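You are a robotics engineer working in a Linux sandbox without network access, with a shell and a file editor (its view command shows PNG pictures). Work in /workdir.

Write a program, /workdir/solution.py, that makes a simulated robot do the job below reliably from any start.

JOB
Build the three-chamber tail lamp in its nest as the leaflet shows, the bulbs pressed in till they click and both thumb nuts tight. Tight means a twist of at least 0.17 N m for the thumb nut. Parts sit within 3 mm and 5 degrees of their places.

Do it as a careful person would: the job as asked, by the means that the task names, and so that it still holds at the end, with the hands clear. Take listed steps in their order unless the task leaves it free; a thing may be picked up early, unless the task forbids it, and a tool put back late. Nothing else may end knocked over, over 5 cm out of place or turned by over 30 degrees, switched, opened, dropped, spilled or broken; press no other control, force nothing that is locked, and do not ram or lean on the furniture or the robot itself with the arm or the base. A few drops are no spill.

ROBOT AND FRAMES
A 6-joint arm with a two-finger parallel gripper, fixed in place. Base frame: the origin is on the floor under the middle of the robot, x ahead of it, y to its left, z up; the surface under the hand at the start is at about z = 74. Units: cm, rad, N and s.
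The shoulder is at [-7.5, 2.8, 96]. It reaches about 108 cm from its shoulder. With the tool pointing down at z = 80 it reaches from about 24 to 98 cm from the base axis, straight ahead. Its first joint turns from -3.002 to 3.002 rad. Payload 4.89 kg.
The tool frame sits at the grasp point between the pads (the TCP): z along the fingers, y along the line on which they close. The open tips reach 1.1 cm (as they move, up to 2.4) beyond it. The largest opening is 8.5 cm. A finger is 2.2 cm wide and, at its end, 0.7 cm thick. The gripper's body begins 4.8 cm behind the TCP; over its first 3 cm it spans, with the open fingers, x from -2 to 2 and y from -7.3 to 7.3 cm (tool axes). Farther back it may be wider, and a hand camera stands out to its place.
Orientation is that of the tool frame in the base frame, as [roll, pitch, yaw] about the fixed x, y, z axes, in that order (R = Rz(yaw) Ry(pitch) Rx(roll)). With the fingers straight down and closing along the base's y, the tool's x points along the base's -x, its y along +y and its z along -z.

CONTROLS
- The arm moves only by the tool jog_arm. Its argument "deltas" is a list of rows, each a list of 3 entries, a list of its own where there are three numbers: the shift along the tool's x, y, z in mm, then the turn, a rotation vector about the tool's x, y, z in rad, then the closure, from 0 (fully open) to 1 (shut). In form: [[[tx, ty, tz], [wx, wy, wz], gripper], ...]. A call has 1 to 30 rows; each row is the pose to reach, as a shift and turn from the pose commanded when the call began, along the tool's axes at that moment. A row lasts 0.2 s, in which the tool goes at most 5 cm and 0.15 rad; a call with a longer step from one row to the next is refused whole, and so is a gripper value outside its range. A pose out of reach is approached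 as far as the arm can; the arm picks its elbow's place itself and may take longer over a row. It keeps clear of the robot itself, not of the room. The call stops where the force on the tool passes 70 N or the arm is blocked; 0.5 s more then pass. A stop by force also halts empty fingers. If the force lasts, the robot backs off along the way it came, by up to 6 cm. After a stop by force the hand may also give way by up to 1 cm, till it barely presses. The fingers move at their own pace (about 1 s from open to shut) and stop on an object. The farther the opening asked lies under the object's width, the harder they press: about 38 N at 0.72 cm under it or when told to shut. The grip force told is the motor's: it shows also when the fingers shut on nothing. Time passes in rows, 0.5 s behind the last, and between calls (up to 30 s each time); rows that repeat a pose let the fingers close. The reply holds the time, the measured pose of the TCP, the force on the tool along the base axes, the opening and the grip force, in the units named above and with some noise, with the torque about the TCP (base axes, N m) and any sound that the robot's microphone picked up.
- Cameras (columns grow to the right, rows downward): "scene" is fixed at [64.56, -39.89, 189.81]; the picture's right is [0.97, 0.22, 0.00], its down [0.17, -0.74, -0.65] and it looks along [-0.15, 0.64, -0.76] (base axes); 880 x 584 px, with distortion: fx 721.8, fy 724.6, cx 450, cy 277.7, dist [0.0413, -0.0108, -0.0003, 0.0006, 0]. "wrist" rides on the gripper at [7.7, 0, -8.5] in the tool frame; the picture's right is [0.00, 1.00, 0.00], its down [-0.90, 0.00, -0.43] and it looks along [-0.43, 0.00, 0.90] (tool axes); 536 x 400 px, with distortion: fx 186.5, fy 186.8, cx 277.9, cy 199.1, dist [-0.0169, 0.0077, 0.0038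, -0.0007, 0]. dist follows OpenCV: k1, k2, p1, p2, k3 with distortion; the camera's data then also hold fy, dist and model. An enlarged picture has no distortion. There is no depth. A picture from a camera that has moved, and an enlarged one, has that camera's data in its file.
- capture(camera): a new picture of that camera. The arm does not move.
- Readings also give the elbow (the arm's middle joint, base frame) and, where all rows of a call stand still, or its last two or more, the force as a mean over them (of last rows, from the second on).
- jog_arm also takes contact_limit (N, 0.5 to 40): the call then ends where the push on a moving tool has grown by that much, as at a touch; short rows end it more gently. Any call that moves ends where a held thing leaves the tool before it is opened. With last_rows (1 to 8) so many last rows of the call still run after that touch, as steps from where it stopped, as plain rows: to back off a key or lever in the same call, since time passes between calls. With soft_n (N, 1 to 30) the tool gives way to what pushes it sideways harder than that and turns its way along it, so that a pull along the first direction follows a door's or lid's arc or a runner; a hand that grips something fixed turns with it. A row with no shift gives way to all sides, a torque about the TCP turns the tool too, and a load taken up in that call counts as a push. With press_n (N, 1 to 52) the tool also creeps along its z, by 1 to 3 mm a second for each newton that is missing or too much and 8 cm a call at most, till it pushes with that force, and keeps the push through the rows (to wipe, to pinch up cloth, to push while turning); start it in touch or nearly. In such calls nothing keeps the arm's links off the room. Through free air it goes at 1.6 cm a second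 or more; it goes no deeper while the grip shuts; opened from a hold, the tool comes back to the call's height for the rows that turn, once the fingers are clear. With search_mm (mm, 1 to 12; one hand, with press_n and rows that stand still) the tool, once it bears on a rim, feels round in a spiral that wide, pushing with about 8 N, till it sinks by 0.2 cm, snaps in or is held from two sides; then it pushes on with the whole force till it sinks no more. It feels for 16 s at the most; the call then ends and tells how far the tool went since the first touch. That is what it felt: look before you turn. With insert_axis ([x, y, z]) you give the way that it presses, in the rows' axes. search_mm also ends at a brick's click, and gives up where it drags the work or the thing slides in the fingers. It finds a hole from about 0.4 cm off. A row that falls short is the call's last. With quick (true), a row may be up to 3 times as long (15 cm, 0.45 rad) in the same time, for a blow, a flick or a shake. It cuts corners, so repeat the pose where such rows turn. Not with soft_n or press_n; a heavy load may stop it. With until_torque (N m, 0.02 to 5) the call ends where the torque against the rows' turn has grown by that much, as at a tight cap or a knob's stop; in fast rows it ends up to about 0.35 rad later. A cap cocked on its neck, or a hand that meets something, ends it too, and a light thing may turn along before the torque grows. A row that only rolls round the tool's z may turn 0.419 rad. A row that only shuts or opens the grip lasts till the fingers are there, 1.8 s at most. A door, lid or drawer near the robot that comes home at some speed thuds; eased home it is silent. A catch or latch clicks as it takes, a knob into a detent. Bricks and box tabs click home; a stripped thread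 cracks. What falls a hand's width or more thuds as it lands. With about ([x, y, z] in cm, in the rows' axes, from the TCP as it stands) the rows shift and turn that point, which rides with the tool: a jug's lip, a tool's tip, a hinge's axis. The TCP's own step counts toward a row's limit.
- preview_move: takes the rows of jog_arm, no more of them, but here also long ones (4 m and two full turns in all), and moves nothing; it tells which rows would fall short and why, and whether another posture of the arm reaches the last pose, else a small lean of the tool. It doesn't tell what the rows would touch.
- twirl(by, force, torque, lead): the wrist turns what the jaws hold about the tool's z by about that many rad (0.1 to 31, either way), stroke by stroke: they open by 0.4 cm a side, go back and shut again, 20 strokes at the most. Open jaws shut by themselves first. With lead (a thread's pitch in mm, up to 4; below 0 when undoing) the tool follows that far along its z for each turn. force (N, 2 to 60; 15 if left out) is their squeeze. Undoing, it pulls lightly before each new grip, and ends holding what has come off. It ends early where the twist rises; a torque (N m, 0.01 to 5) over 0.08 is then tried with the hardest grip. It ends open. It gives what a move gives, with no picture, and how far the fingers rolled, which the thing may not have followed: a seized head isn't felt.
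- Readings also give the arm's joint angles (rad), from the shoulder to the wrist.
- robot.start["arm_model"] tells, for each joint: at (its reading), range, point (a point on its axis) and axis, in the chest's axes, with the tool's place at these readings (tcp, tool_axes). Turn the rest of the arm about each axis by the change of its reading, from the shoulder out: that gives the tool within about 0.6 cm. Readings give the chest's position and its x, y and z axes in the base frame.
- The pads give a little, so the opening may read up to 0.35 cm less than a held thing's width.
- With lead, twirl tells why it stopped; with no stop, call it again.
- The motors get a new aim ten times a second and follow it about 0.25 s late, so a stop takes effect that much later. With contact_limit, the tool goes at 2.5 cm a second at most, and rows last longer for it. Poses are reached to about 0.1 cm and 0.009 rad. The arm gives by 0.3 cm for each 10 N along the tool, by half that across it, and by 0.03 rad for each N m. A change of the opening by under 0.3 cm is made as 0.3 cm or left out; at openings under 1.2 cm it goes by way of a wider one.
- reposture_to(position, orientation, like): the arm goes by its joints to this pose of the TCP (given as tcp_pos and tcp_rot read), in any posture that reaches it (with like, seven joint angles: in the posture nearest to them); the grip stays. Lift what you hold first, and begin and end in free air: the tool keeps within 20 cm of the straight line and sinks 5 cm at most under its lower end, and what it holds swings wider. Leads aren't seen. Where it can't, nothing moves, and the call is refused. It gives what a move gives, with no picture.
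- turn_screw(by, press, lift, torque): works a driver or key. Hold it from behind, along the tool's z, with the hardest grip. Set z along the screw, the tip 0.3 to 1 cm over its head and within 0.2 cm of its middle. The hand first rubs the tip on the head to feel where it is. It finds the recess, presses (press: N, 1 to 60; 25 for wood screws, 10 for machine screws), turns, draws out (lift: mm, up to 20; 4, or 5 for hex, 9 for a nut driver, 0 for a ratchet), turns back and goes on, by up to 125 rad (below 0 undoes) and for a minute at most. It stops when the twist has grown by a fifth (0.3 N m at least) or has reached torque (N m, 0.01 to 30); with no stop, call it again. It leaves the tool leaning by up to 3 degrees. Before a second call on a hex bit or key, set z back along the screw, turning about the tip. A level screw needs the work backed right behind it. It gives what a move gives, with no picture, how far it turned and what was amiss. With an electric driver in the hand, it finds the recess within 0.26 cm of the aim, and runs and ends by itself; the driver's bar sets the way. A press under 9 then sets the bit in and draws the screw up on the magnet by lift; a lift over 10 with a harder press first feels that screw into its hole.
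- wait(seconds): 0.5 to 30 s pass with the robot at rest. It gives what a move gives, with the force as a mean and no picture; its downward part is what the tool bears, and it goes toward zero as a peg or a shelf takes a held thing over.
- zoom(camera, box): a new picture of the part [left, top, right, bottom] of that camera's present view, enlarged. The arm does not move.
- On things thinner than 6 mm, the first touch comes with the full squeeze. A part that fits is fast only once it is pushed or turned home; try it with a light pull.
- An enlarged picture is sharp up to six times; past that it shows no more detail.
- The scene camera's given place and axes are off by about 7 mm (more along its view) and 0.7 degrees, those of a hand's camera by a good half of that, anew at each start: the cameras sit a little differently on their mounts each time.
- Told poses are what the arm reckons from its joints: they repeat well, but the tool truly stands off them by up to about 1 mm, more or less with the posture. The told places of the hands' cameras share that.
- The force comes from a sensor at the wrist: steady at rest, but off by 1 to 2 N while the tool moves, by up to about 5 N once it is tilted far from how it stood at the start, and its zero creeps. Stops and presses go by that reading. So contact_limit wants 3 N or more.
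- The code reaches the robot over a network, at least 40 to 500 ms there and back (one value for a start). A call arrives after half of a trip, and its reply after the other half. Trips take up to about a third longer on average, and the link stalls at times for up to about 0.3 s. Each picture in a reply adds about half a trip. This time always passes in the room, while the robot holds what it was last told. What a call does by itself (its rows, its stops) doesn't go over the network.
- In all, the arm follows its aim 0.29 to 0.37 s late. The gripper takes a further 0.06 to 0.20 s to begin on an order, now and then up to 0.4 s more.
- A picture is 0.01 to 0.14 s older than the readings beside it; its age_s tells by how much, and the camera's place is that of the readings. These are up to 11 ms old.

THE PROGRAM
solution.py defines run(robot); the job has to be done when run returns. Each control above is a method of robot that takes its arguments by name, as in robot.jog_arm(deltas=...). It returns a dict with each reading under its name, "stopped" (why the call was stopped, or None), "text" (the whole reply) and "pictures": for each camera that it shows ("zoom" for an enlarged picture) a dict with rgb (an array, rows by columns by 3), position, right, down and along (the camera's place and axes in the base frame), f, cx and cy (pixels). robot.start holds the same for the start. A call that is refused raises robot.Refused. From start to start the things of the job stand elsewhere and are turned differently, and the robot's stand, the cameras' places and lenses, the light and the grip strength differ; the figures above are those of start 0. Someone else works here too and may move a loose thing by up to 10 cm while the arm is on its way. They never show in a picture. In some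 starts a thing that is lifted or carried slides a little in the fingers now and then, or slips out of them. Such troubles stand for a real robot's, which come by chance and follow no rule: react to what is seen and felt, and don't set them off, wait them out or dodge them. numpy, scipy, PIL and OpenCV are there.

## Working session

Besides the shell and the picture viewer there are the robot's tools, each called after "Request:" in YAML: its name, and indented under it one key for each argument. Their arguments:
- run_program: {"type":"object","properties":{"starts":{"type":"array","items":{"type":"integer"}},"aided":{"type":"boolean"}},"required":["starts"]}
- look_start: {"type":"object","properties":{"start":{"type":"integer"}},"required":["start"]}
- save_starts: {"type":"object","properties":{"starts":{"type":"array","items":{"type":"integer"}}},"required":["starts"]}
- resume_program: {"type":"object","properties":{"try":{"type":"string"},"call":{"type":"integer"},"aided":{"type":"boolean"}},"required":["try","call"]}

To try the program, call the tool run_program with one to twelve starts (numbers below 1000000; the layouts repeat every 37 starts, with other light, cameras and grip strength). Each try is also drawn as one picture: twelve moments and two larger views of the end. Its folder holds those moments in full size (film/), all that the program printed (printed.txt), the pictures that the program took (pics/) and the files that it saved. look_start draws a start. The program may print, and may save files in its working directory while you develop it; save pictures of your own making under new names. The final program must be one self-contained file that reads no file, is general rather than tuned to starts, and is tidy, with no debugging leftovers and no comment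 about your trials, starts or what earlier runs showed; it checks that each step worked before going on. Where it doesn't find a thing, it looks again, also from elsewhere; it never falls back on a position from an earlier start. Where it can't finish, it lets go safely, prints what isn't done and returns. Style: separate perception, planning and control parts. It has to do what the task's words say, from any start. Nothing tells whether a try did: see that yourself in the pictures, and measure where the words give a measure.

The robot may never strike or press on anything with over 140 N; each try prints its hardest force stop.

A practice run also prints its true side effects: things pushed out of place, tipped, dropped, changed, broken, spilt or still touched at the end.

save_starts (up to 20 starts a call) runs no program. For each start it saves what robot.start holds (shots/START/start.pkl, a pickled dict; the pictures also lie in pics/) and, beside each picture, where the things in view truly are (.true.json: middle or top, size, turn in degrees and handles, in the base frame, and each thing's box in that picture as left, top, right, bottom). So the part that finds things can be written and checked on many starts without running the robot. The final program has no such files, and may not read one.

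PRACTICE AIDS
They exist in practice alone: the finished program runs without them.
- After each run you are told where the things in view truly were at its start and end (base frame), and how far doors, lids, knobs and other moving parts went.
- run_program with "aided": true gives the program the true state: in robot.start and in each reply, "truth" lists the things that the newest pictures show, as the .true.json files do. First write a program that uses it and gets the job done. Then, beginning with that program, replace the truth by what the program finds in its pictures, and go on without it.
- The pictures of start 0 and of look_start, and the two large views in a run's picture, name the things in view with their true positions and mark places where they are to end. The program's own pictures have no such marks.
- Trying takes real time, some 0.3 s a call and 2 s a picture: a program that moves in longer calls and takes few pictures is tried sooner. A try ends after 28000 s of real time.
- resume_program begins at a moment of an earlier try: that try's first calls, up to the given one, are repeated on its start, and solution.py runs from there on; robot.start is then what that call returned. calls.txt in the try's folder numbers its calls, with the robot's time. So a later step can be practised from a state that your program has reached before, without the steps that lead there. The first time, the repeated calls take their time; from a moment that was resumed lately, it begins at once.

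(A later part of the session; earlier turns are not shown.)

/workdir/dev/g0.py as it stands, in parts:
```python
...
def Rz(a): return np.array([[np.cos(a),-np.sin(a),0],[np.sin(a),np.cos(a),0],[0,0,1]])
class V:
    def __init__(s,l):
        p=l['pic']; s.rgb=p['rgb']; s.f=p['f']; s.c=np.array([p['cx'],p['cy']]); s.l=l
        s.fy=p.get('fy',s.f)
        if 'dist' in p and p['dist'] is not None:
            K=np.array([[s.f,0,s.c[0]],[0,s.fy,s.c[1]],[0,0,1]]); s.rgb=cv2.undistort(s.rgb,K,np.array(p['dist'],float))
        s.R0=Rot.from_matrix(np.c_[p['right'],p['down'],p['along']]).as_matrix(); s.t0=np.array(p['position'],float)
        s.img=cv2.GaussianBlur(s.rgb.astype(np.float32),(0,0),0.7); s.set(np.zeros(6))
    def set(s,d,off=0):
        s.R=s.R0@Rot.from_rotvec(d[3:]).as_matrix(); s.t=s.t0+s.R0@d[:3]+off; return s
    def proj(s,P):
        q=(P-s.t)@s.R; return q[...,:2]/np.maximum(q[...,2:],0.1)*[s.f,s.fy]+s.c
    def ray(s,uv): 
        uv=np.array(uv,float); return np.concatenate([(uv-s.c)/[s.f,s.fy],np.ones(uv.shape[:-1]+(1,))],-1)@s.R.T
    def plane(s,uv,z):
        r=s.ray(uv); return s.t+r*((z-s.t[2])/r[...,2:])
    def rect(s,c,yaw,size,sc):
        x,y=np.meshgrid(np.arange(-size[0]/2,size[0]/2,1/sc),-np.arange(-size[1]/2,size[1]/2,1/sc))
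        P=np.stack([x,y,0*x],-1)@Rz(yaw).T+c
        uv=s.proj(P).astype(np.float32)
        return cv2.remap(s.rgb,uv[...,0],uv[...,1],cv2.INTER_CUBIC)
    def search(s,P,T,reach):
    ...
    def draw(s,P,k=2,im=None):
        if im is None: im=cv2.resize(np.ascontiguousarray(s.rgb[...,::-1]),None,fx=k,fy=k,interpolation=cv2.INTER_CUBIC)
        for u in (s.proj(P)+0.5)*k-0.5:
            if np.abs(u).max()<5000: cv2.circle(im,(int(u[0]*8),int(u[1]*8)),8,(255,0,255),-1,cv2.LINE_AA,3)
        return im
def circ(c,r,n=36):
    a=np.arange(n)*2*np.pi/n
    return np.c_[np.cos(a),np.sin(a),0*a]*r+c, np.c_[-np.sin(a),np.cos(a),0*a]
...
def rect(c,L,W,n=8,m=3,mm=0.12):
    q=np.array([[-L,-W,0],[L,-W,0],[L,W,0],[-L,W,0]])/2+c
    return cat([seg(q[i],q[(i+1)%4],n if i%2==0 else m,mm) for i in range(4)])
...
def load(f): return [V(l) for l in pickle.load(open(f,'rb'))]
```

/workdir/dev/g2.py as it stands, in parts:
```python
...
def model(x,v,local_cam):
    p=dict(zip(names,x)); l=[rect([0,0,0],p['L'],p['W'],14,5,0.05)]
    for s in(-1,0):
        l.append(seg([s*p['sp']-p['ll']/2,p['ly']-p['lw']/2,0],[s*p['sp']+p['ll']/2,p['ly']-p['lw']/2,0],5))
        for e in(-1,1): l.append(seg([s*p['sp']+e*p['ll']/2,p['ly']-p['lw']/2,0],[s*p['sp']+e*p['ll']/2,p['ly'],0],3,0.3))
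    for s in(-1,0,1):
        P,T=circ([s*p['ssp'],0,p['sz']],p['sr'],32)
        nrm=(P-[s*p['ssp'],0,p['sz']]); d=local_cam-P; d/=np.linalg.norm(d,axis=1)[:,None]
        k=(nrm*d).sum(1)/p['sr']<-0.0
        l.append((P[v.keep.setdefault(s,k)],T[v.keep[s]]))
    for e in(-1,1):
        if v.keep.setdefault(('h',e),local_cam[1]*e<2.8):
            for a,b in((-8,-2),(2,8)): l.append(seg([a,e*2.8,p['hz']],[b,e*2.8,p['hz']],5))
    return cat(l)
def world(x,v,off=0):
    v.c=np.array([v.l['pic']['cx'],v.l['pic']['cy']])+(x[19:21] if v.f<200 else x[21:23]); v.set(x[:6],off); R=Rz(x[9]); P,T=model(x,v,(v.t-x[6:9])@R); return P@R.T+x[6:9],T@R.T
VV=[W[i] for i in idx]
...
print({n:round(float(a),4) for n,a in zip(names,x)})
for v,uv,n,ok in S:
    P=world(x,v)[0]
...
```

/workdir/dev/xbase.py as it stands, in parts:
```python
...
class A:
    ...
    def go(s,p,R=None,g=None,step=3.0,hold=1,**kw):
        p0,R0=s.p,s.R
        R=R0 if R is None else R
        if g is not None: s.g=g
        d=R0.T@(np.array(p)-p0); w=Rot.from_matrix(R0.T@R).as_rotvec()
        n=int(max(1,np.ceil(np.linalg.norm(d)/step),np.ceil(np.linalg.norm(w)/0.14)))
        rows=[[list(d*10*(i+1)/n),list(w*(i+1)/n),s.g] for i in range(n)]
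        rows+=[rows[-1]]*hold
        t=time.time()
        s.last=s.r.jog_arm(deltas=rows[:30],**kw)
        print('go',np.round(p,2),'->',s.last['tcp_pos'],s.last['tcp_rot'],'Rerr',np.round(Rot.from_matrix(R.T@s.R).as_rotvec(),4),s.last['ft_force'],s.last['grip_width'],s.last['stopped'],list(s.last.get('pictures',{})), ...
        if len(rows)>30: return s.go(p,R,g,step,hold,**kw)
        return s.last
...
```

View /workdir/dev/v.png

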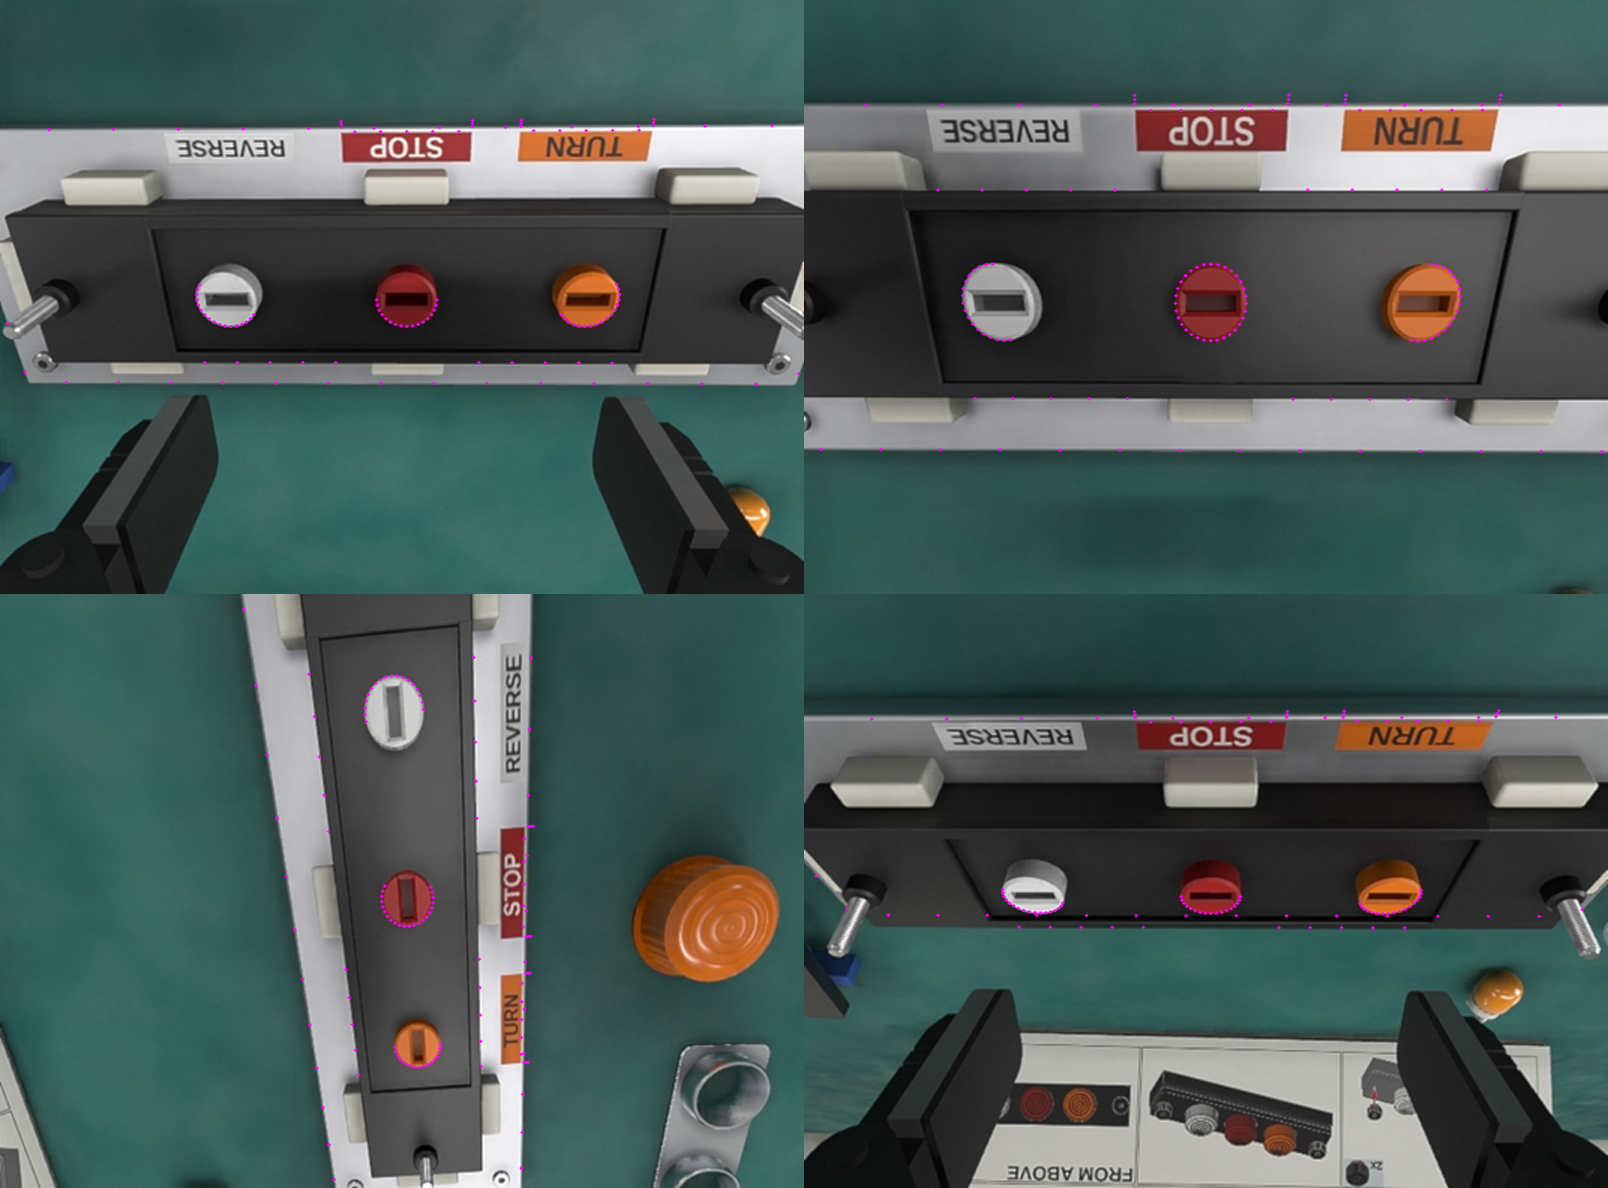

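```bash
cd /workdir/dev; sed -i "s/s.c=np.array(\[p\['cx'\],p\['cy'\]\])/s.c=np.array([p['cx'],p['cy']])-0.5/" g0.py; sed -i "s/+(x\[19:21\] if v.f<200 else x\[21:23\])/-0.5/; s/p\['ly'\]-p\['lw'\]\/2/p['ly']-0.5/g; s/^for v,uv,n,ok in S:/for v,uv,n,ok in S[:0]:/" g2.py; python3 g2.py | tail -1; cat >> g0.py <<'E'
def rings(prof,n=48):
    a=np.arange(n)*2*np.pi/n
    return np.vstack([np.c_[r*np.cos(a),r*np.sin(a),z+0*a] for z,r in prof])
def box(c,s): return np.array([[x,y,z] for x in(-.5,.5) for y in(-.5,.5) for z in(-.5,.5)])*s+c
def hull_samples(v,solids,step=6):
    H=[]
    for S in solids:
        uv=v.proj(S).astype(np.float32); i=cv2.convexHull(uv,returnPoints=False)[:,0]; H.append((i,uv[i]))
    out=[]
    for k,(i,uv) in enumerate(H):
        j=np.roll(i,-1); L=np.linalg.norm(np.roll(uv,-1,0)-uv,axis=1); cs=np.r_[0,np.cumsum(L)]
        s=np.arange(step/2,cs[-1],step); e=np.searchsorted(cs,s)-1; t=(s-cs[e])/L[e]
        q=uv[e]+(np.roll(uv,-1,0)[e]-uv[e])*t[:,None]
        ok=np.ones(len(s),bool)
        for m,(i2,uv2) in enumerate(H):
            if m!=k: ok&=np.array([cv2.pointPolygonTest(uv2,(float(a),float(b)),True)<-2 for a,b in q])
        out.append((i[e][ok],j[e][ok],t[ok]))
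    return out
def pts(solids,hs):
    P=np.vstack([S[i]+(S[j]-S[i])*t[:,None] for S,(i,j,t) in zip(solids,hs)]); T=np.vstack([S[j]-S[i] for S,(i,j,t) in zip(solids,hs)])
    return P,T/np.linalg.norm(T,axis=1)[:,None]
def fit_shape(views,fn,x0,reaches=(12,8,4,3,2),prior=0.3,step=5):
    # fn(x, view index) -> solids
    x0=np.array(x0,float); x=x0.copy()
    for reach in reaches:
        S=[]
        for k,v in enumerate(views):
            so=fn(x,k); hs=hull_samples(v,so,step); S.append((hs,*v.search(*pts(so,hs),reach)))
        def res(x): return np.concatenate([((v.proj(pts(fn(x,k),hs)[0])-uv)*n).sum(1)[ok] for k,(v,(hs,uv,n,ok)) in enumerate(zip(views,S))]+[(x-x0)*prior])
        o=least_squares(res,x,loss='cauchy',f_scale=max(.5,reach/5),max_nfev=20); x=o.x
    ims=[v.draw(pts(fn(x,k),S[k][0])[0],1) for k,v in enumerate(views)]
    print('med',np.median(np.abs(o.fun)).round(2))
    return x,ims
def grid(ims,cols,f='v.png'):
    h=max(i.shape[0] for i in ims); w=max(i.shape[1] for i in ims)
    ims=[np.pad(i,((0,h-i.shape[0]),(0,w-i.shape[1]),(0,0))) for i in ims]
    while len(ims)%cols: ims.append(ims[0]*0)
    cv2.imwrite(f,np.vstack([np.hstack(ims[i:i+cols]) for i in range(0,len(ims),cols)]))
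E
cat > g3.py <<'E'
from g0 import *
np.set_printoptions(precision=3,suppress=True,linewidth=200)
W=load('../runs/004_start7/log.pkl'); cal=np.load('cal7.npy')
for v in W[10:]: v.set(cal[:6])
ims=[]
# lens
def lens(x,k):
    c=np.r_[x[[0,1]] if k<2 else x[[2,3]],74]
    return [rings([(0,x[4]),(x[5],x[4])])+c,rings([(x[5],x[6]),(x[7],x[8]),(x[9],x[10]),(x[11],0.8)])+c]
x,i=fit_shape([W[61],W[62],W[65],W[66]],lens,[34.8,37.8,60.9,13.9,2.53,0.25,2.2,3.1,2.15,3.45,1.85,3.6],(20,12,8,4,3)); print('lens',x); ims+=i[:2]
def nut(x,k):
    c=np.r_[x[:2],74]; return [rings([(0,x[2]),(x[3],x[2])])+c,rings([(x[3],x[4]),(x[5],x[4])])+c]
x,i=fit_shape([W[67],W[68]],nut,[70.2,23.5,0.8,0.4,1.2,1.7],(20,12,8,4,3)); print('nut',x); ims+=i[1:]
def bulb(x,k):
    p=x[(k//2)*6:][:6]; g=x[18:]
    R=Rz(p[3])@Rot.from_euler('y',p[4]).as_matrix()@Rz(p[5])
    so=[box([0,0,-g[0]/2],[g[1],g[2],g[0]]),rings([(0,g[3]),(g[4],g[3])]),rings([(g[4],g[5]),(g[6],g[7]),(g[8],g[9]),(g[10],g[11]),(g[12],g[13]),(2.7,0.1)])]
    return [(s-[0,0,0.95])@R.T+p[:3] for s in so]
x0=[]
for k,(c,y) in enumerate([((43.4,65.5),0),((35.8,62.9),0),((28.8,86.2),0)]):
    v=W[52+2*k]; a,b=[((305,130),(245,290)),((1350-1072,255),(1378-1072,110)),((850-536,530-396),(785-536,690-396))][k]
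    a,b=v.plane(a,75),v.plane(b,75); y=np.arctan2(*(a-b)[1::-1]); print(np.degrees(y))
    x0+=[*(a+b)[:2]/2,75,y,np.pi/2,[0.3,0.3,0.3][k]]
x0+=[0.8,1.4,0.4,0.9,0.45,0.8,0.7,1.0,1.9,1.0,2.3,0.85,2.6,0.5]
x,i=fit_shape(W[52:58],bulb,x0,(25,20,12,8,6,4,3),prior=1); print('bulb',x[:18].reshape(3,6),x[18:]); ims+=i
grid(ims,3)
E
python3 g3.py
```

```text
{'dx': 0.0547, 'dy': -0.0449, 'dz': -0.2961, 'rx': -0.0011, 'ry': -0.0115, 'rz': -0.0019, 'x': 45.1104, 'y': 45.3829, 'z': 75.0493, 'yaw': -0.7835, 'L': 31.8604, 'W': 10.243, 'll': 4.3857, 'lw': 1.0, 'ly': -4.4921, 'sp': 6.0122, 'sr': 0.9967, 'sz': 2.6732, 'hz': 2.1037, 'fu': 0.0, 'fv': 0.0, 'zu': 0.0, 'zv': 0.0, 'ssp': 6.0075}
med 0.33
lens [34.71  37.831 60.772 14.048  2.557  0.377  2.247  2.96   2.258  3.381  1.945  3.6  ]
med 0.78
nut [70.13  23.625  1.101  1.587  1.158  1.059]
-142.02269229927765
50.673761157585766
-128.0158217766255
med 0.65
bulb [[43.572 65.725 75.075 -2.59   2.018  0.522]
 [35.429 62.78  74.94   0.86   1.551  0.965]
 [28.898 86.444 75.094 -2.268  1.672  0.254]] [ 0.8    1.4    0.4    0.9   -1.015  0.662  0.7    1.     1.9    1.     2.951  0.591  2.389  1.194]
```

View /workdir/dev/v.png

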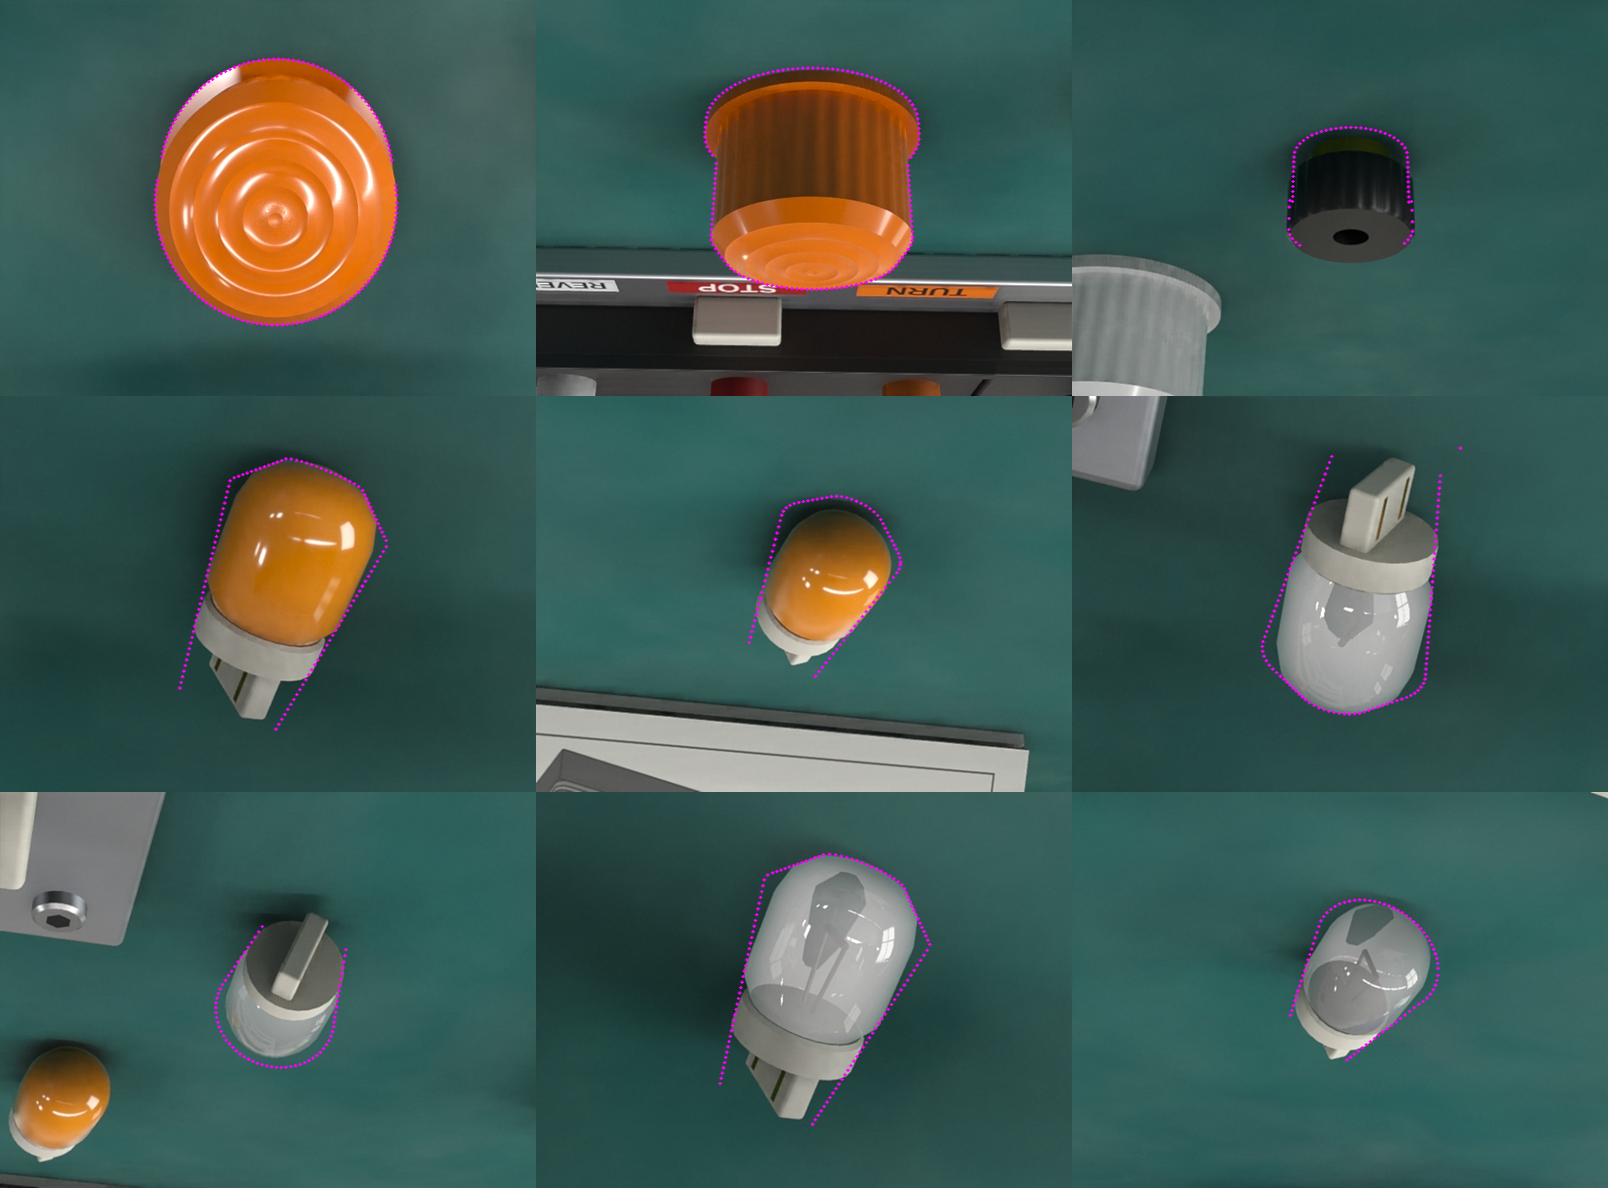

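```bash
cd /workdir/dev; cat > g4.py <<'E'
from g0 import *
np.set_printoptions(precision=3,suppress=True,linewidth=200)
W=load('../runs/004_start7/log.pkl'); cal=np.load('cal7.npy')
for v in W[10:]: v.set(cal[:6])
ims=[]
def nut(x,k):
    c=np.r_[x[:2],74]; return [rings([(0,x[2]),(x[3],x[2])])+c,rings([(x[3],x[4]),(x[5],x[4])])+c]
x,i=fit_shape([W[67],W[68]],nut,[70.13,23.625,0.8,0.4,1.2,1.7],(8,4,3),prior=np.array([1,1,10,10,10,10])); print('nut',x); ims+=i[:]
for v in W[52:58]:
    f=v.img; g=np.clip(1-((f[...,1]-f[...,0])/(f[...,1]+f[...,0]+10))/0.28,0,1); v.img0=f; v.img=np.dstack([g*100]*3).astype(np.float32)
def bulb(x,k):
    p=x[(k//2)*6:][:6]; g=x[18:]
    R=Rz(p[3])@Rot.from_euler('y',p[4]).as_matrix()@Rz(p[5])
    so=[box([0,0,-g[0]/2],[g[1],g[2],g[0]]),rings([(0,g[3]),(g[4],g[3])]),rings([(g[4],g[5]),(g[6],g[7]),(g[8],g[9]),(g[10],g[11]),(g[12],g[13]),(g[14],0.1)])]
    return [(s-[0,0,0.95])@R.T+p[:3] for s in so]
x0=[]
for k,(c,y) in enumerate([((43.4,65.5),0),((35.8,62.9),0),((28.8,86.2),0)]):
    v=W[52+2*k]; a,b=[((305,130),(245,290)),((1350-1072,255),(1378-1072,110)),((850-536,530-396),(785-536,690-396))][k]
    a,b=v.plane(a,75),v.plane(b,75); y=np.arctan2(*(a-b)[1::-1])
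    x0+=[c[0]-0.1,c[1]+0.1,75,y,np.pi/2+0.07,[0.3,-0.3,0.3][k]]
x0+=[0.8,1.3,0.35,0.9,0.45,0.8,0.7,1.0,1.9,1.0,2.3,0.85,2.6,0.5,2.7]
x,i=fit_shape(W[52:58],bulb,x0,(25,20,12,8),prior=np.r_[np.ones(18),np.ones(15)*1000]); print('bulb',x[:18].reshape(3,6),x[18:])
for v in W[52:58]: v.img=v.img0
x,i=fit_shape(W[52:58],bulb,x,(8,6,4,3,3),prior=np.r_[np.ones(18),np.ones(15)*15]); print('bulb',x[:18].reshape(3,6),x[18:]); ims+=i
grid(ims,4)
E
python3 g4.py
```

```text
med 0.58
nut [70.108 23.619  0.765  0.559  1.149  1.715]
med 0.56
bulb [[43.325 65.554 75.057 -2.514  1.634  0.455]
 [35.635 63.016 74.974  0.865  1.627 -0.222]
 [28.704 86.232 75.036 -2.254  1.651  0.445]] [0.8   1.3   0.35  0.914 0.45  0.8   0.7   1.    1.9   1.026 2.379 0.911 2.693 0.5   2.7  ]
med 0.26
bulb [[43.336 65.564 75.014 -2.515  1.632  0.391]
 [35.634 63.015 74.971  0.869  1.634 -0.255]
 [28.708 86.235 75.021 -2.255  1.633  0.394]] [0.782 1.38  0.373 0.906 0.449 0.764 0.799 1.004 2.002 1.006 2.365 0.902 2.634 0.631 2.7  ]
```

View /workdir/dev/v.png

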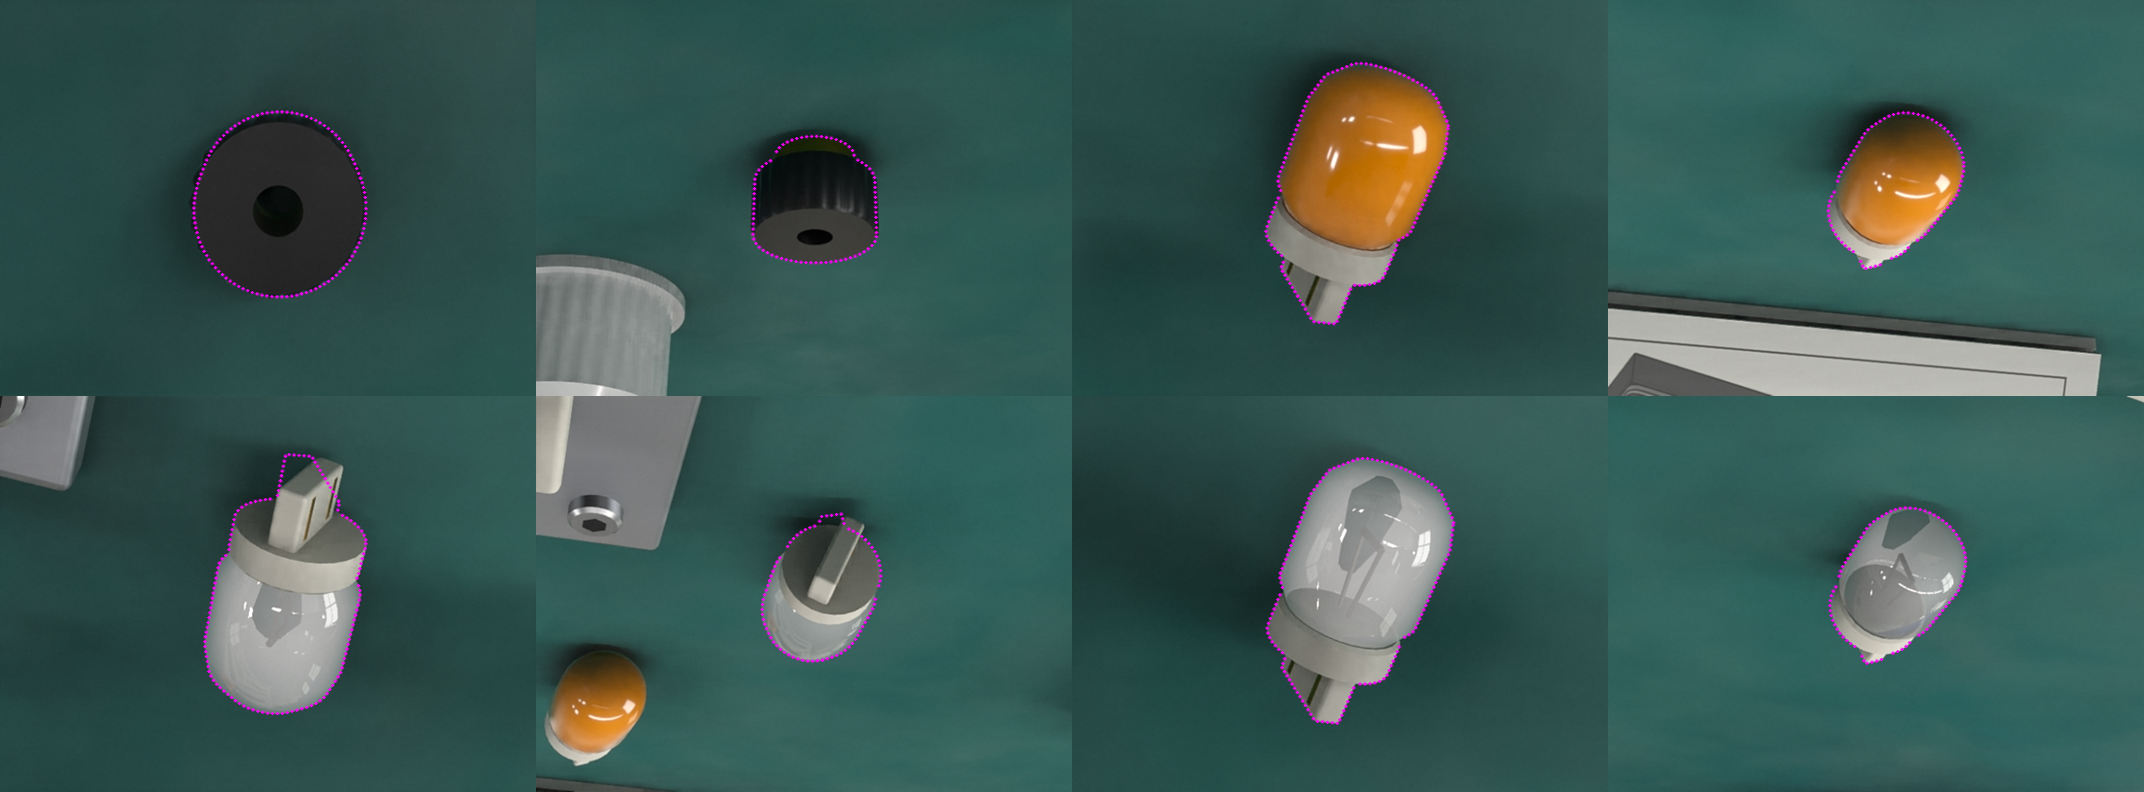

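```bash
cd /workdir/dev; cat >> g0.py <<'E'
def fit_edges(views,fn,x0,reaches=(6,4,3,2),prior=1.0):
    # fn(x,cam)-> P,T,keep
    x0=np.array(x0,float); x=x0.copy()
    for reach in reaches:
        S=[]
        for v in views:
            P,T,k=fn(x,v.t); uv,n,ok=v.search(P,T,reach); S.append((uv,n,ok&k))
        def res(x): return np.concatenate([((v.proj(fn(x,v.t)[0])-uv)*n).sum(1)[ok] for v,(uv,n,ok) in zip(views,S)]+[(x-x0)*prior])
        o=least_squares(res,x,loss='cauchy',f_scale=max(.5,reach/5),max_nfev=20); x=o.x
    print('med',np.median(np.abs(o.fun)).round(2))
    return x,[v.draw(fn(x,v.t)[0][s[2]],1) for v,s in zip(views,S)]
def placed(l,x,cam):
    # l: list of (P,T,sign): sign +1 keep where the outward normal (T x z) faces away from the camera, -1 faces it, 0 all
    R=Rz(x[3]); P=np.vstack([a[0] for a in l])@R.T+x[:3]; T=np.vstack([a[1] for a in l])@R.T; s=np.concatenate([np.full(len(a[0]),a[2]) for a in l])
    N=np.c_[T[:,1],-T[:,0],0*s]; d=((cam-P)*N).sum(1)
    return P,T,(s==0)|(s*d<0)
E
cat > g5.py <<'E'
from g0 import *
np.set_printoptions(precision=3,suppress=True,linewidth=200)
W=load('../runs/004_start7/log.pkl'); cal=np.load('cal7.npy')
for v in W[10:]: v.set(cal[:6])
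ims=[]
def plate(t):
  def f(x,cam):
    l=[(*rect([0,0,0],x[4],x[5],20,4,0.15),1)]
    for s in(-1,0,1): l+=[(*circ([s*x[6],0,0],x[7]),-1),(*circ([s*x[6],0,-t],x[7]),1)]
    for s in(-1,1): l+=[(*circ([s*x[8],0,0],x[9],16),-1)]
    return placed(l,x,cam)
  return f
x,i=fit_edges(W[50:52],plate(0.4),[22.33,66.85,75.8,np.radians(40),26,5.6,6,2.0,11.8,0.65]); print('gasket',x); ims+=i[:1]
x,i=fit_edges(W[63:65],plate(0.8),[60.13,31.4,76.2,np.radians(33),26,5.6,6,2.35,11.8,0.4]); print('bezel',x); ims+=i[:1]
def refl(x,cam):
    l=[(*rect([0,0,0.1],x[4],x[5],20,4,0.15),1)]
    for s in(-1,0,1): l+=[(*circ([s*x[6],0,x[8]],x[7]),1),(*circ([s*x[6],0,x[10]],x[9]),0)]
    return placed(l,x,cam)
x,i=fit_edges(W[47:50],refl,[22.95,46.45,74,np.radians(132),16.4,4.4,6,1.85,1.5,1.62,1.6],(5,4,3,2)); print('refl',x); ims+=i[:1]+i[2:]
def rack(x,cam):
    l=[(*rect([0,0,x[10]],x[4],x[5],20,4,0.15),1)]
    for s in(-1,0,1): l+=[(*rect([s*x[6],0,x[7]],x[8],x[9],2,5,0.2),0)]
    return placed(l,x,cam)
x,i=fit_edges(W[58:61],rack,[17.95,76.75,74,np.radians(45),15,4,5,2.0,0.7,1.7,1.2],(5,4,3,2),prior=3); print('rack',x); ims+=i[:1]
def hous(x,cam):
    l=[(*rect([0,0,2.15],x[4],x[5],20,4,0.15),-1),(*rect([0,0,x[6]],x[7],x[8],8,4,0.2),0),(*rect([0,0,x[9]],x[10],x[11],8,4,0.2),1)]
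    return placed(l,np.r_[cal[6:10]],cam)
x,i=fit_edges([W[k] for k in(12,15,19,22,25,28,31,34,37,40,14,46)],hous,[0,0,0,0,16.6,4.6,2.8,1.7,0.7,2.6,1.45,0.45],(5,4,3,2),prior=3); print('hous',x); ims+=i[1:2]
def stud(x,k):
    so=[rings([(2.15,x[1]),(x[2],x[1])]),rings([(x[2],x[3]),(x[4],x[3]),(x[5],x[6])])]
    return [(s+[x[0],x[7],0])@Rz(cal[9]).T+cal[6:9] for s in so]
x,i=fit_shape([W[k] for k in(16,41,45,46)],stud,[-11.8,0.6,2.8,0.3,4.8,4.9,0.22,0],(10,6,4,3),prior=3); print('stud',x); ims+=i[1:]
grid(ims,3)
E
python3 g5.py
```

```text
med 0.16
gasket [22.293 66.922 75.841  0.707 26.07   5.618  6.012  1.976 11.825  0.676]
med 0.27
bezel [60.062 31.43  76.278  0.573 25.912  5.558  5.997  2.342 11.829  0.373]
med 0.28
refl [22.901 46.415 73.982  2.301 16.654  4.527  6.006  1.797  1.677  1.695  1.678]
med 0.17
rack [17.887 76.819 74.     0.787 15.065  3.98   5.023  2.056  0.729  1.76   1.143]
med 0.45
hous [ 0.     0.     0.     0.    16.677  4.662  2.728  1.69   0.685  2.597  1.441  0.448]
med 0.58
stud [-11.775   0.596   2.818   0.296   4.809   4.898   0.246  -0.01 ]
```

View /workdir/dev/v.png

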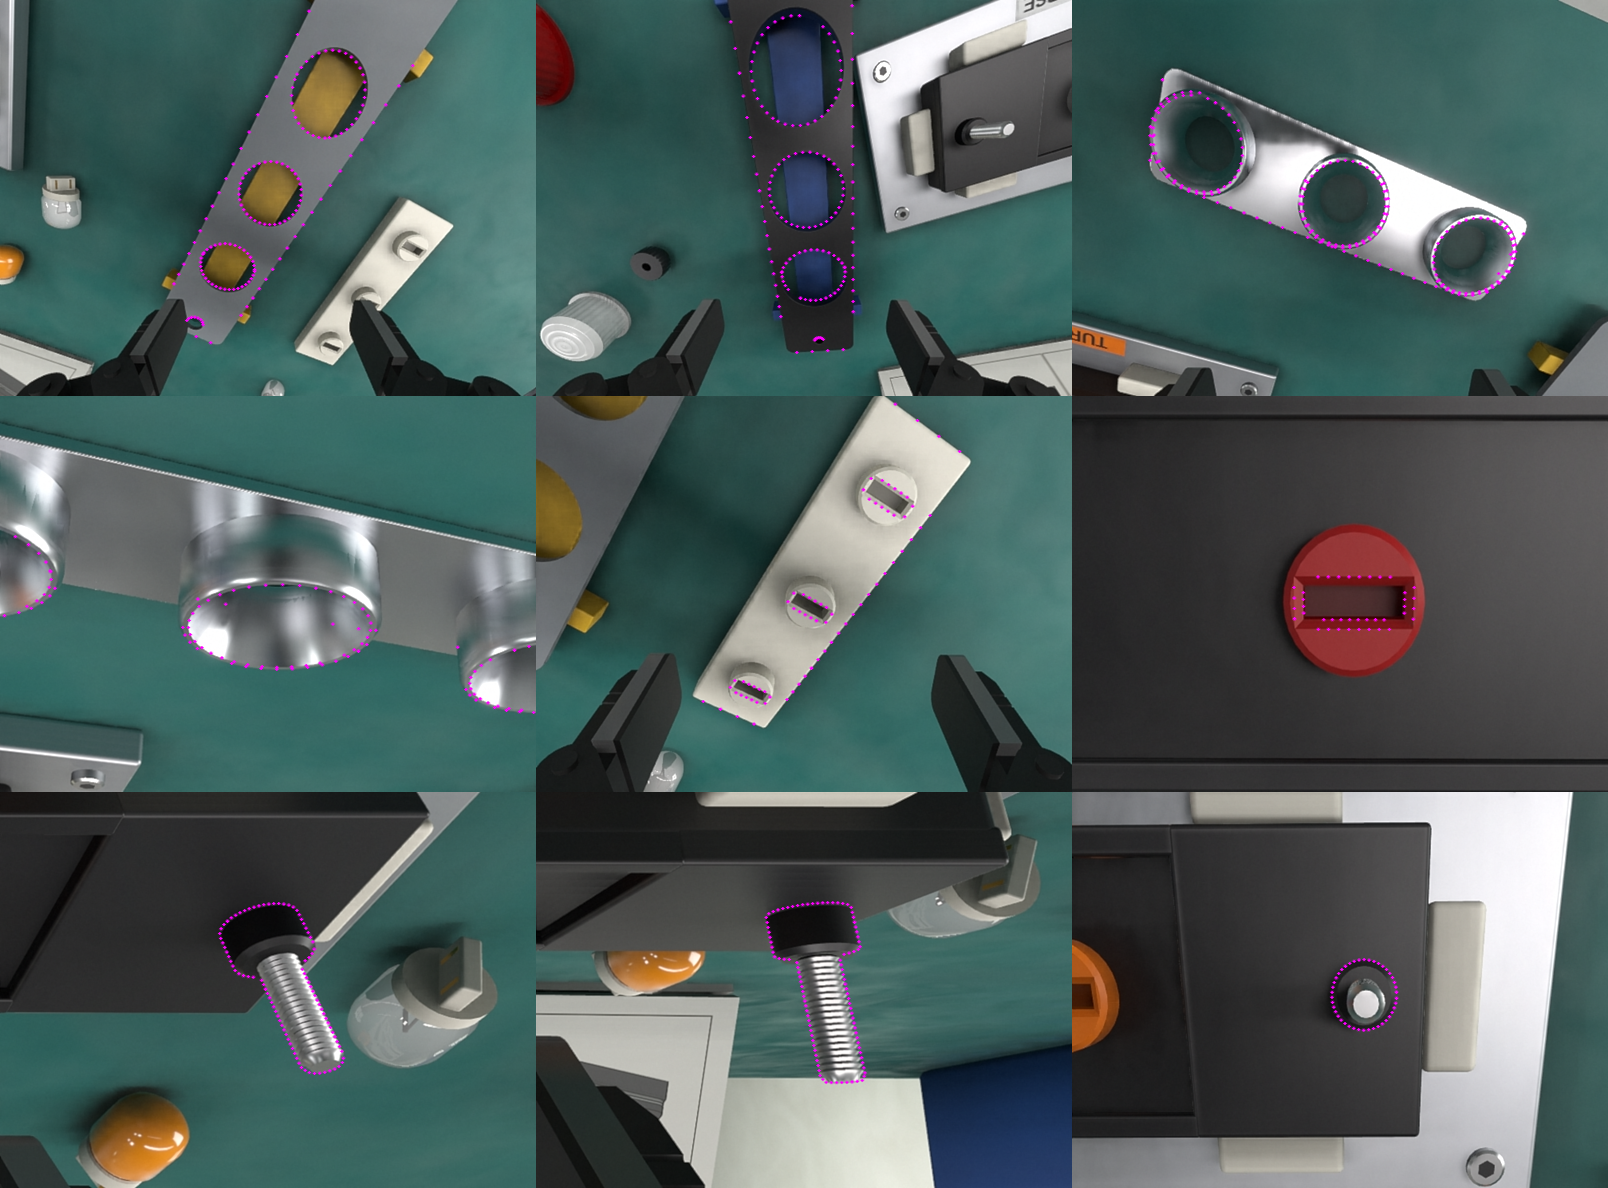

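```bash
cd /workdir/dev; cat > g6.py <<'E'
from g0 import *
import json
np.set_printoptions(precision=3,suppress=True,linewidth=200)
W=load('../runs/004_start7/log.pkl'); cal=np.load('cal7.npy')
G=load('../runs/003_start7/log.pkl')
st=pickle.load(open('../shots/7/start.pkl','rb'))
S0=V(dict(pic=st['pictures']['scene']))
# scene calibration from known points
pts3=[];uvs=[]
def nestm(cam):
    l=[(*rect([0,0,0],31.86,10.24,20,6,0.05),1)]+[(*circ([s*6,0,2.67],1.0),1) for s in(-1,0,1)]
    a=placed(l,cal[6:10],cam)
    g=[(*rect([0,0,0],26,5.6,20,4,0.15),1)]+[(*circ([s*6,0,0],1.97),-1) for s in(-1,0,1)]
    b=placed(g,np.array([22.293,66.922,75.841,0.707]),cam)
    c=placed([(*circ([0,0,0],2.55),-1),(*circ([0,0,3.38],1.95),1)],np.array([60.772,14.048,74,0]),cam)
    return [np.concatenate(z) for z in zip(a,b,c)]
d=np.zeros(6); P,T,k=nestm(S0.t)
best=None
g=np.linalg.norm(np.dstack([cv2.Sobel(S0.img,-1,1,0),cv2.Sobel(S0.img,-1,0,1)]),axis=2); uv=S0.proj(P[k])
sc=[(g[(uv[:,1]+j).round().astype(int),(uv[:,0]+i).round().astype(int)].sum(),i,j) for i in range(-25,26) for j in range(-25,26)]
_,i,j=max(sc); d[3]=j/S0.f; d[4]=-i/S0.f
for reach in(5,3,2):
    uv,n,ok=S0.set(d).search(P,T,reach)
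    d=least_squares(lambda d:np.r_[((S0.set(d).proj(P)-uv)*n).sum(1)[ok&k],d[:3]*0.3],d,loss='cauchy',f_scale=.5).x
print(d)
def wire(v,B,im):
    uv=v.proj(B).astype(np.int32); cv2.polylines(im,[cv2.convexHull(uv)],True,(0,255,255),1)
ims=[]
Rc=np.c_[[0,1,0],[-0.9035,0,-0.4286],[-0.4286,0,0.9035]]
for v in(G[3],G[7]):
    v.set(d); im=np.ascontiguousarray(v.rgb[...,::-1]); R,p=v.l['R'],v.l['p']; w=v.l['w']
    tip=1.1+np.sqrt(5.715**2-(3.76-(8.5-w)/2)**2)-4.3-0.08
    B=[box([-4.4,0,-8.8],[2,3.2,4.4]),box([0,0,-1.5],[3,3,3])@Rc.T+[7.7,0,-8.5],rings([(-9,3.75),(-18,3.75)])]+[box([0,s*(w/2+0.375),tip-1.875],[2.2,0.75,3.75]) for s in(-1,1)]
    for b in B: wire(v,b@R.T+p,im)
    ims.append(im[:,250:700])
for v in (G[2],G[5]):
    v.set(cal[:6]); im=np.ascontiguousarray(v.rgb[...,::-1]); R,p=v.l['R'],v.l['p']; w=v.l['w']
    tip=1.1+np.sqrt(5.715**2-(3.76-(8.5-w)/2)**2)-4.3-0.08
    for s in(-1,1): wire(v,box([0,s*(w/2+0.375),tip-1.875],[2.2,0.75,3.75])@R.T+p,im)
    ims.append(im)
S0.set(d); im=np.ascontiguousarray(S0.rgb[...,::-1])
wire(S0,box([0,0,0],[42,19.3,26.5])@Rz(np.radians(-48)).T+[65.4,67.7,87.3],im)
R=Rz(np.radians(-48)); c=np.array([65.4,67.7,74])
for uv in [(38,160),(237,39),(344,203),(216,385),(82,353)]:
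    r=S0.ray(uv)@R; o=(S0.t-c)@R; print(uv,[o+r*(x-o[0])/r[0] for x in(-21,21)], o-r*o[2]/r[2])
grid(ims,4)
# layouts in the nest frame
import collections
A=collections.defaultdict(list)
for s in range(20):
    t=json.load(open(f'../shots/{s}/pics/000_scene.true.json'))['things']+json.load(open(f'../shots/{s}/pics/000_wrist.true.json'))['things']
    t=list({(x['name'],tuple(x['centre'])):x for x in t}.values())
    h=[x for x in t if 'hous' in x['name']]
    if not h: continue
    h=h[0]; R=Rz(np.radians(h['yaw']))
    for x in t:
        q=(np.array(x['centre'])-h['centre'])@R; A[x['name'].split()[-1]].append((round(q[0]),round(q[1]))+((round((x['yaw']-h['yaw'])%180),) if x['name'].split()[-1] in('rack','leaflet','gasket','bezel') else ()))
    print(s,h['centre'],h['yaw'],end='; ')
print()
for k,v in A.items(): print(k,str(v).replace(' ',''))
E
python3 g6.py
```

```text
[ 0.166  0.144 -0.48  -0.003  0.004  0.012]
(38, 160) [array([-21.   ,   5.232,  29.313]), array([21.   , 51.334, -0.313])] [20.557 50.847  0.   ]
(237, 39) [array([-21.   , -21.205,  44.863]), array([21.   ,  5.043, 26.916])] [83.987 44.405  0.   ]
(344, 203) [array([-21.   , -29.495,  29.817]), array([21.   , -9.473,  0.571])] [21.819 -9.082  0.   ]
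(216, 385) [array([-21.   ,  -9.209,  -0.481]), array([ 21.   ,  26.047, -52.481])] [-21.388  -9.535   0.   ]
(82, 353) [array([-21.   ,  10.276,   0.048]), array([ 21.   ,  60.165, -51.555])] [-20.961  10.323   0.   ]
1 [62.9, 48.8, 77.5] -45.0; 3 [45.3, -52.3, 77.5] -135.0; 4 [52.3, 59.4, 77.5] -45.0; 5 [45.3, 52.3, 77.5] -45.0; 6 [48.8, 48.8, 77.5] -45.0; 7 [45.2, 45.3, 77.5] -45.0; 9 [45.3, 45.3, 77.5] -45.0; 10 [45.3, 52.3, 77.5] -45.0; 11 [45.3, -38.2, 77.5] -135.0; 13 [55.9, 48.8, 77.5] -45.0; 15 [48.8, 62.9, 77.5] -45.0; 16 [59.0, -5.0, 77.5] -90.0; 18 [48.8, 41.7, 77.5] -45.0; 19 [55.9, 41.7, 77.5] -45.0; 
reflector [(-2,-14),(-19,-13),(2,-11),(-9,-12),(-8,-14),(-16,-15),(-4,-11),(-23,0),(-20,-3),(-13,-15),(-4,9),(-23,-3),(-23,-10),(-6,-9)]
gasket [(-33,2,93),(-33,1,90),(-31,-5,79),(-28,-7,117),(-34,-7,82),(-31,-1,85),(-31,-3,109),(-32,-1,87),(-33,0,97),(-32,7,96),(-27,-7,112),(-36,-3,100),(-32,-4,90),(-31,-7,88)]
bezel [(23,-2,91),(24,0,90),(23,2,92),(26,-10,118),(21,-6,90),(21,1,78),(26,-4,89),(23,1,91),(25,-5,93),(26,-9,98),(21,-1,83),(25,4,97),(25,-1,95),(23,-3,88)]
lens [(39,-15),(35,12),(47,1),(30,22),(44,4),(33,-16),(1,13),(38,-13),(35,-1),(18,10),(41,8),(11,-9),(14,13),(-2,12),(31,6),(-2,-13),(33,-11),(41,6),(40,1),(16,-10),(33,24),(42,1),(44,-14),(35,-7),(46,-6),(39,15),(-3,-14),(14,8),(28,23),(41,-11),(38,-12),(45,4),(8,-15),(53,-8),(35,22),(46,3),(44,-13),(11,-12),(34,-7),(10,8),(34,-1),(41,-7)]
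bulb [(-47,-5),(-19,-2),(-26,-3),(-45,16),(-7,10),(-18,2),(-30,18),(-17,-9),(-21,0),(-48,-9),(-36,15),(-11,9),(-43,5),(-15,7),(-22,-6),(-16,13),(-19,6),(-41,17),(-41,15),(-15,7),(-51,6),(-24,11),(-20,-11),(-10,-12),(-16,13),(-14,-7),(-40,17),(-26,-15),(-47,10),(-50,5),(-46,-1),(-15,-7),(-15,-10),(-51,7),(-44,8),(-38,17),(-19,14),(-25,14),(-14,-17),(-37,16),(-38,-9),(-49,9)]
nut [(31,0),(34,-8),(47,-15),(3,-14),(33,14),(35,8),(46,-7),(45,-12),(41,-7),(33,-2),(42,-12),(33,2),(27,17),(11,8),(38,11),(30,-15),(15,8),(47,18),(42,21),(40,1),(50,-11),(35,1),(30,-14),(24,-13),(20,-21),(39,1),(35,11),(36,16)]
rest [(-33,2),(-31,-5),(26,-10),(21,-6),(21,1),(26,-4),(23,1),(25,-5),(26,-9),(21,-1),(-36,-3),(-32,-4),(-31,-7)]
rack [(-42,3,0),(-42,3,0),(-42,3,0),(-42,3,0)]
housing [(0,0),(0,0),(0,0),(0,0),(0,0),(0,0),(0,0),(0,0),(0,0),(0,0),(0,0),(0,0),(0,0),(0,0)]
leaflet [(-2,30,177)]
```

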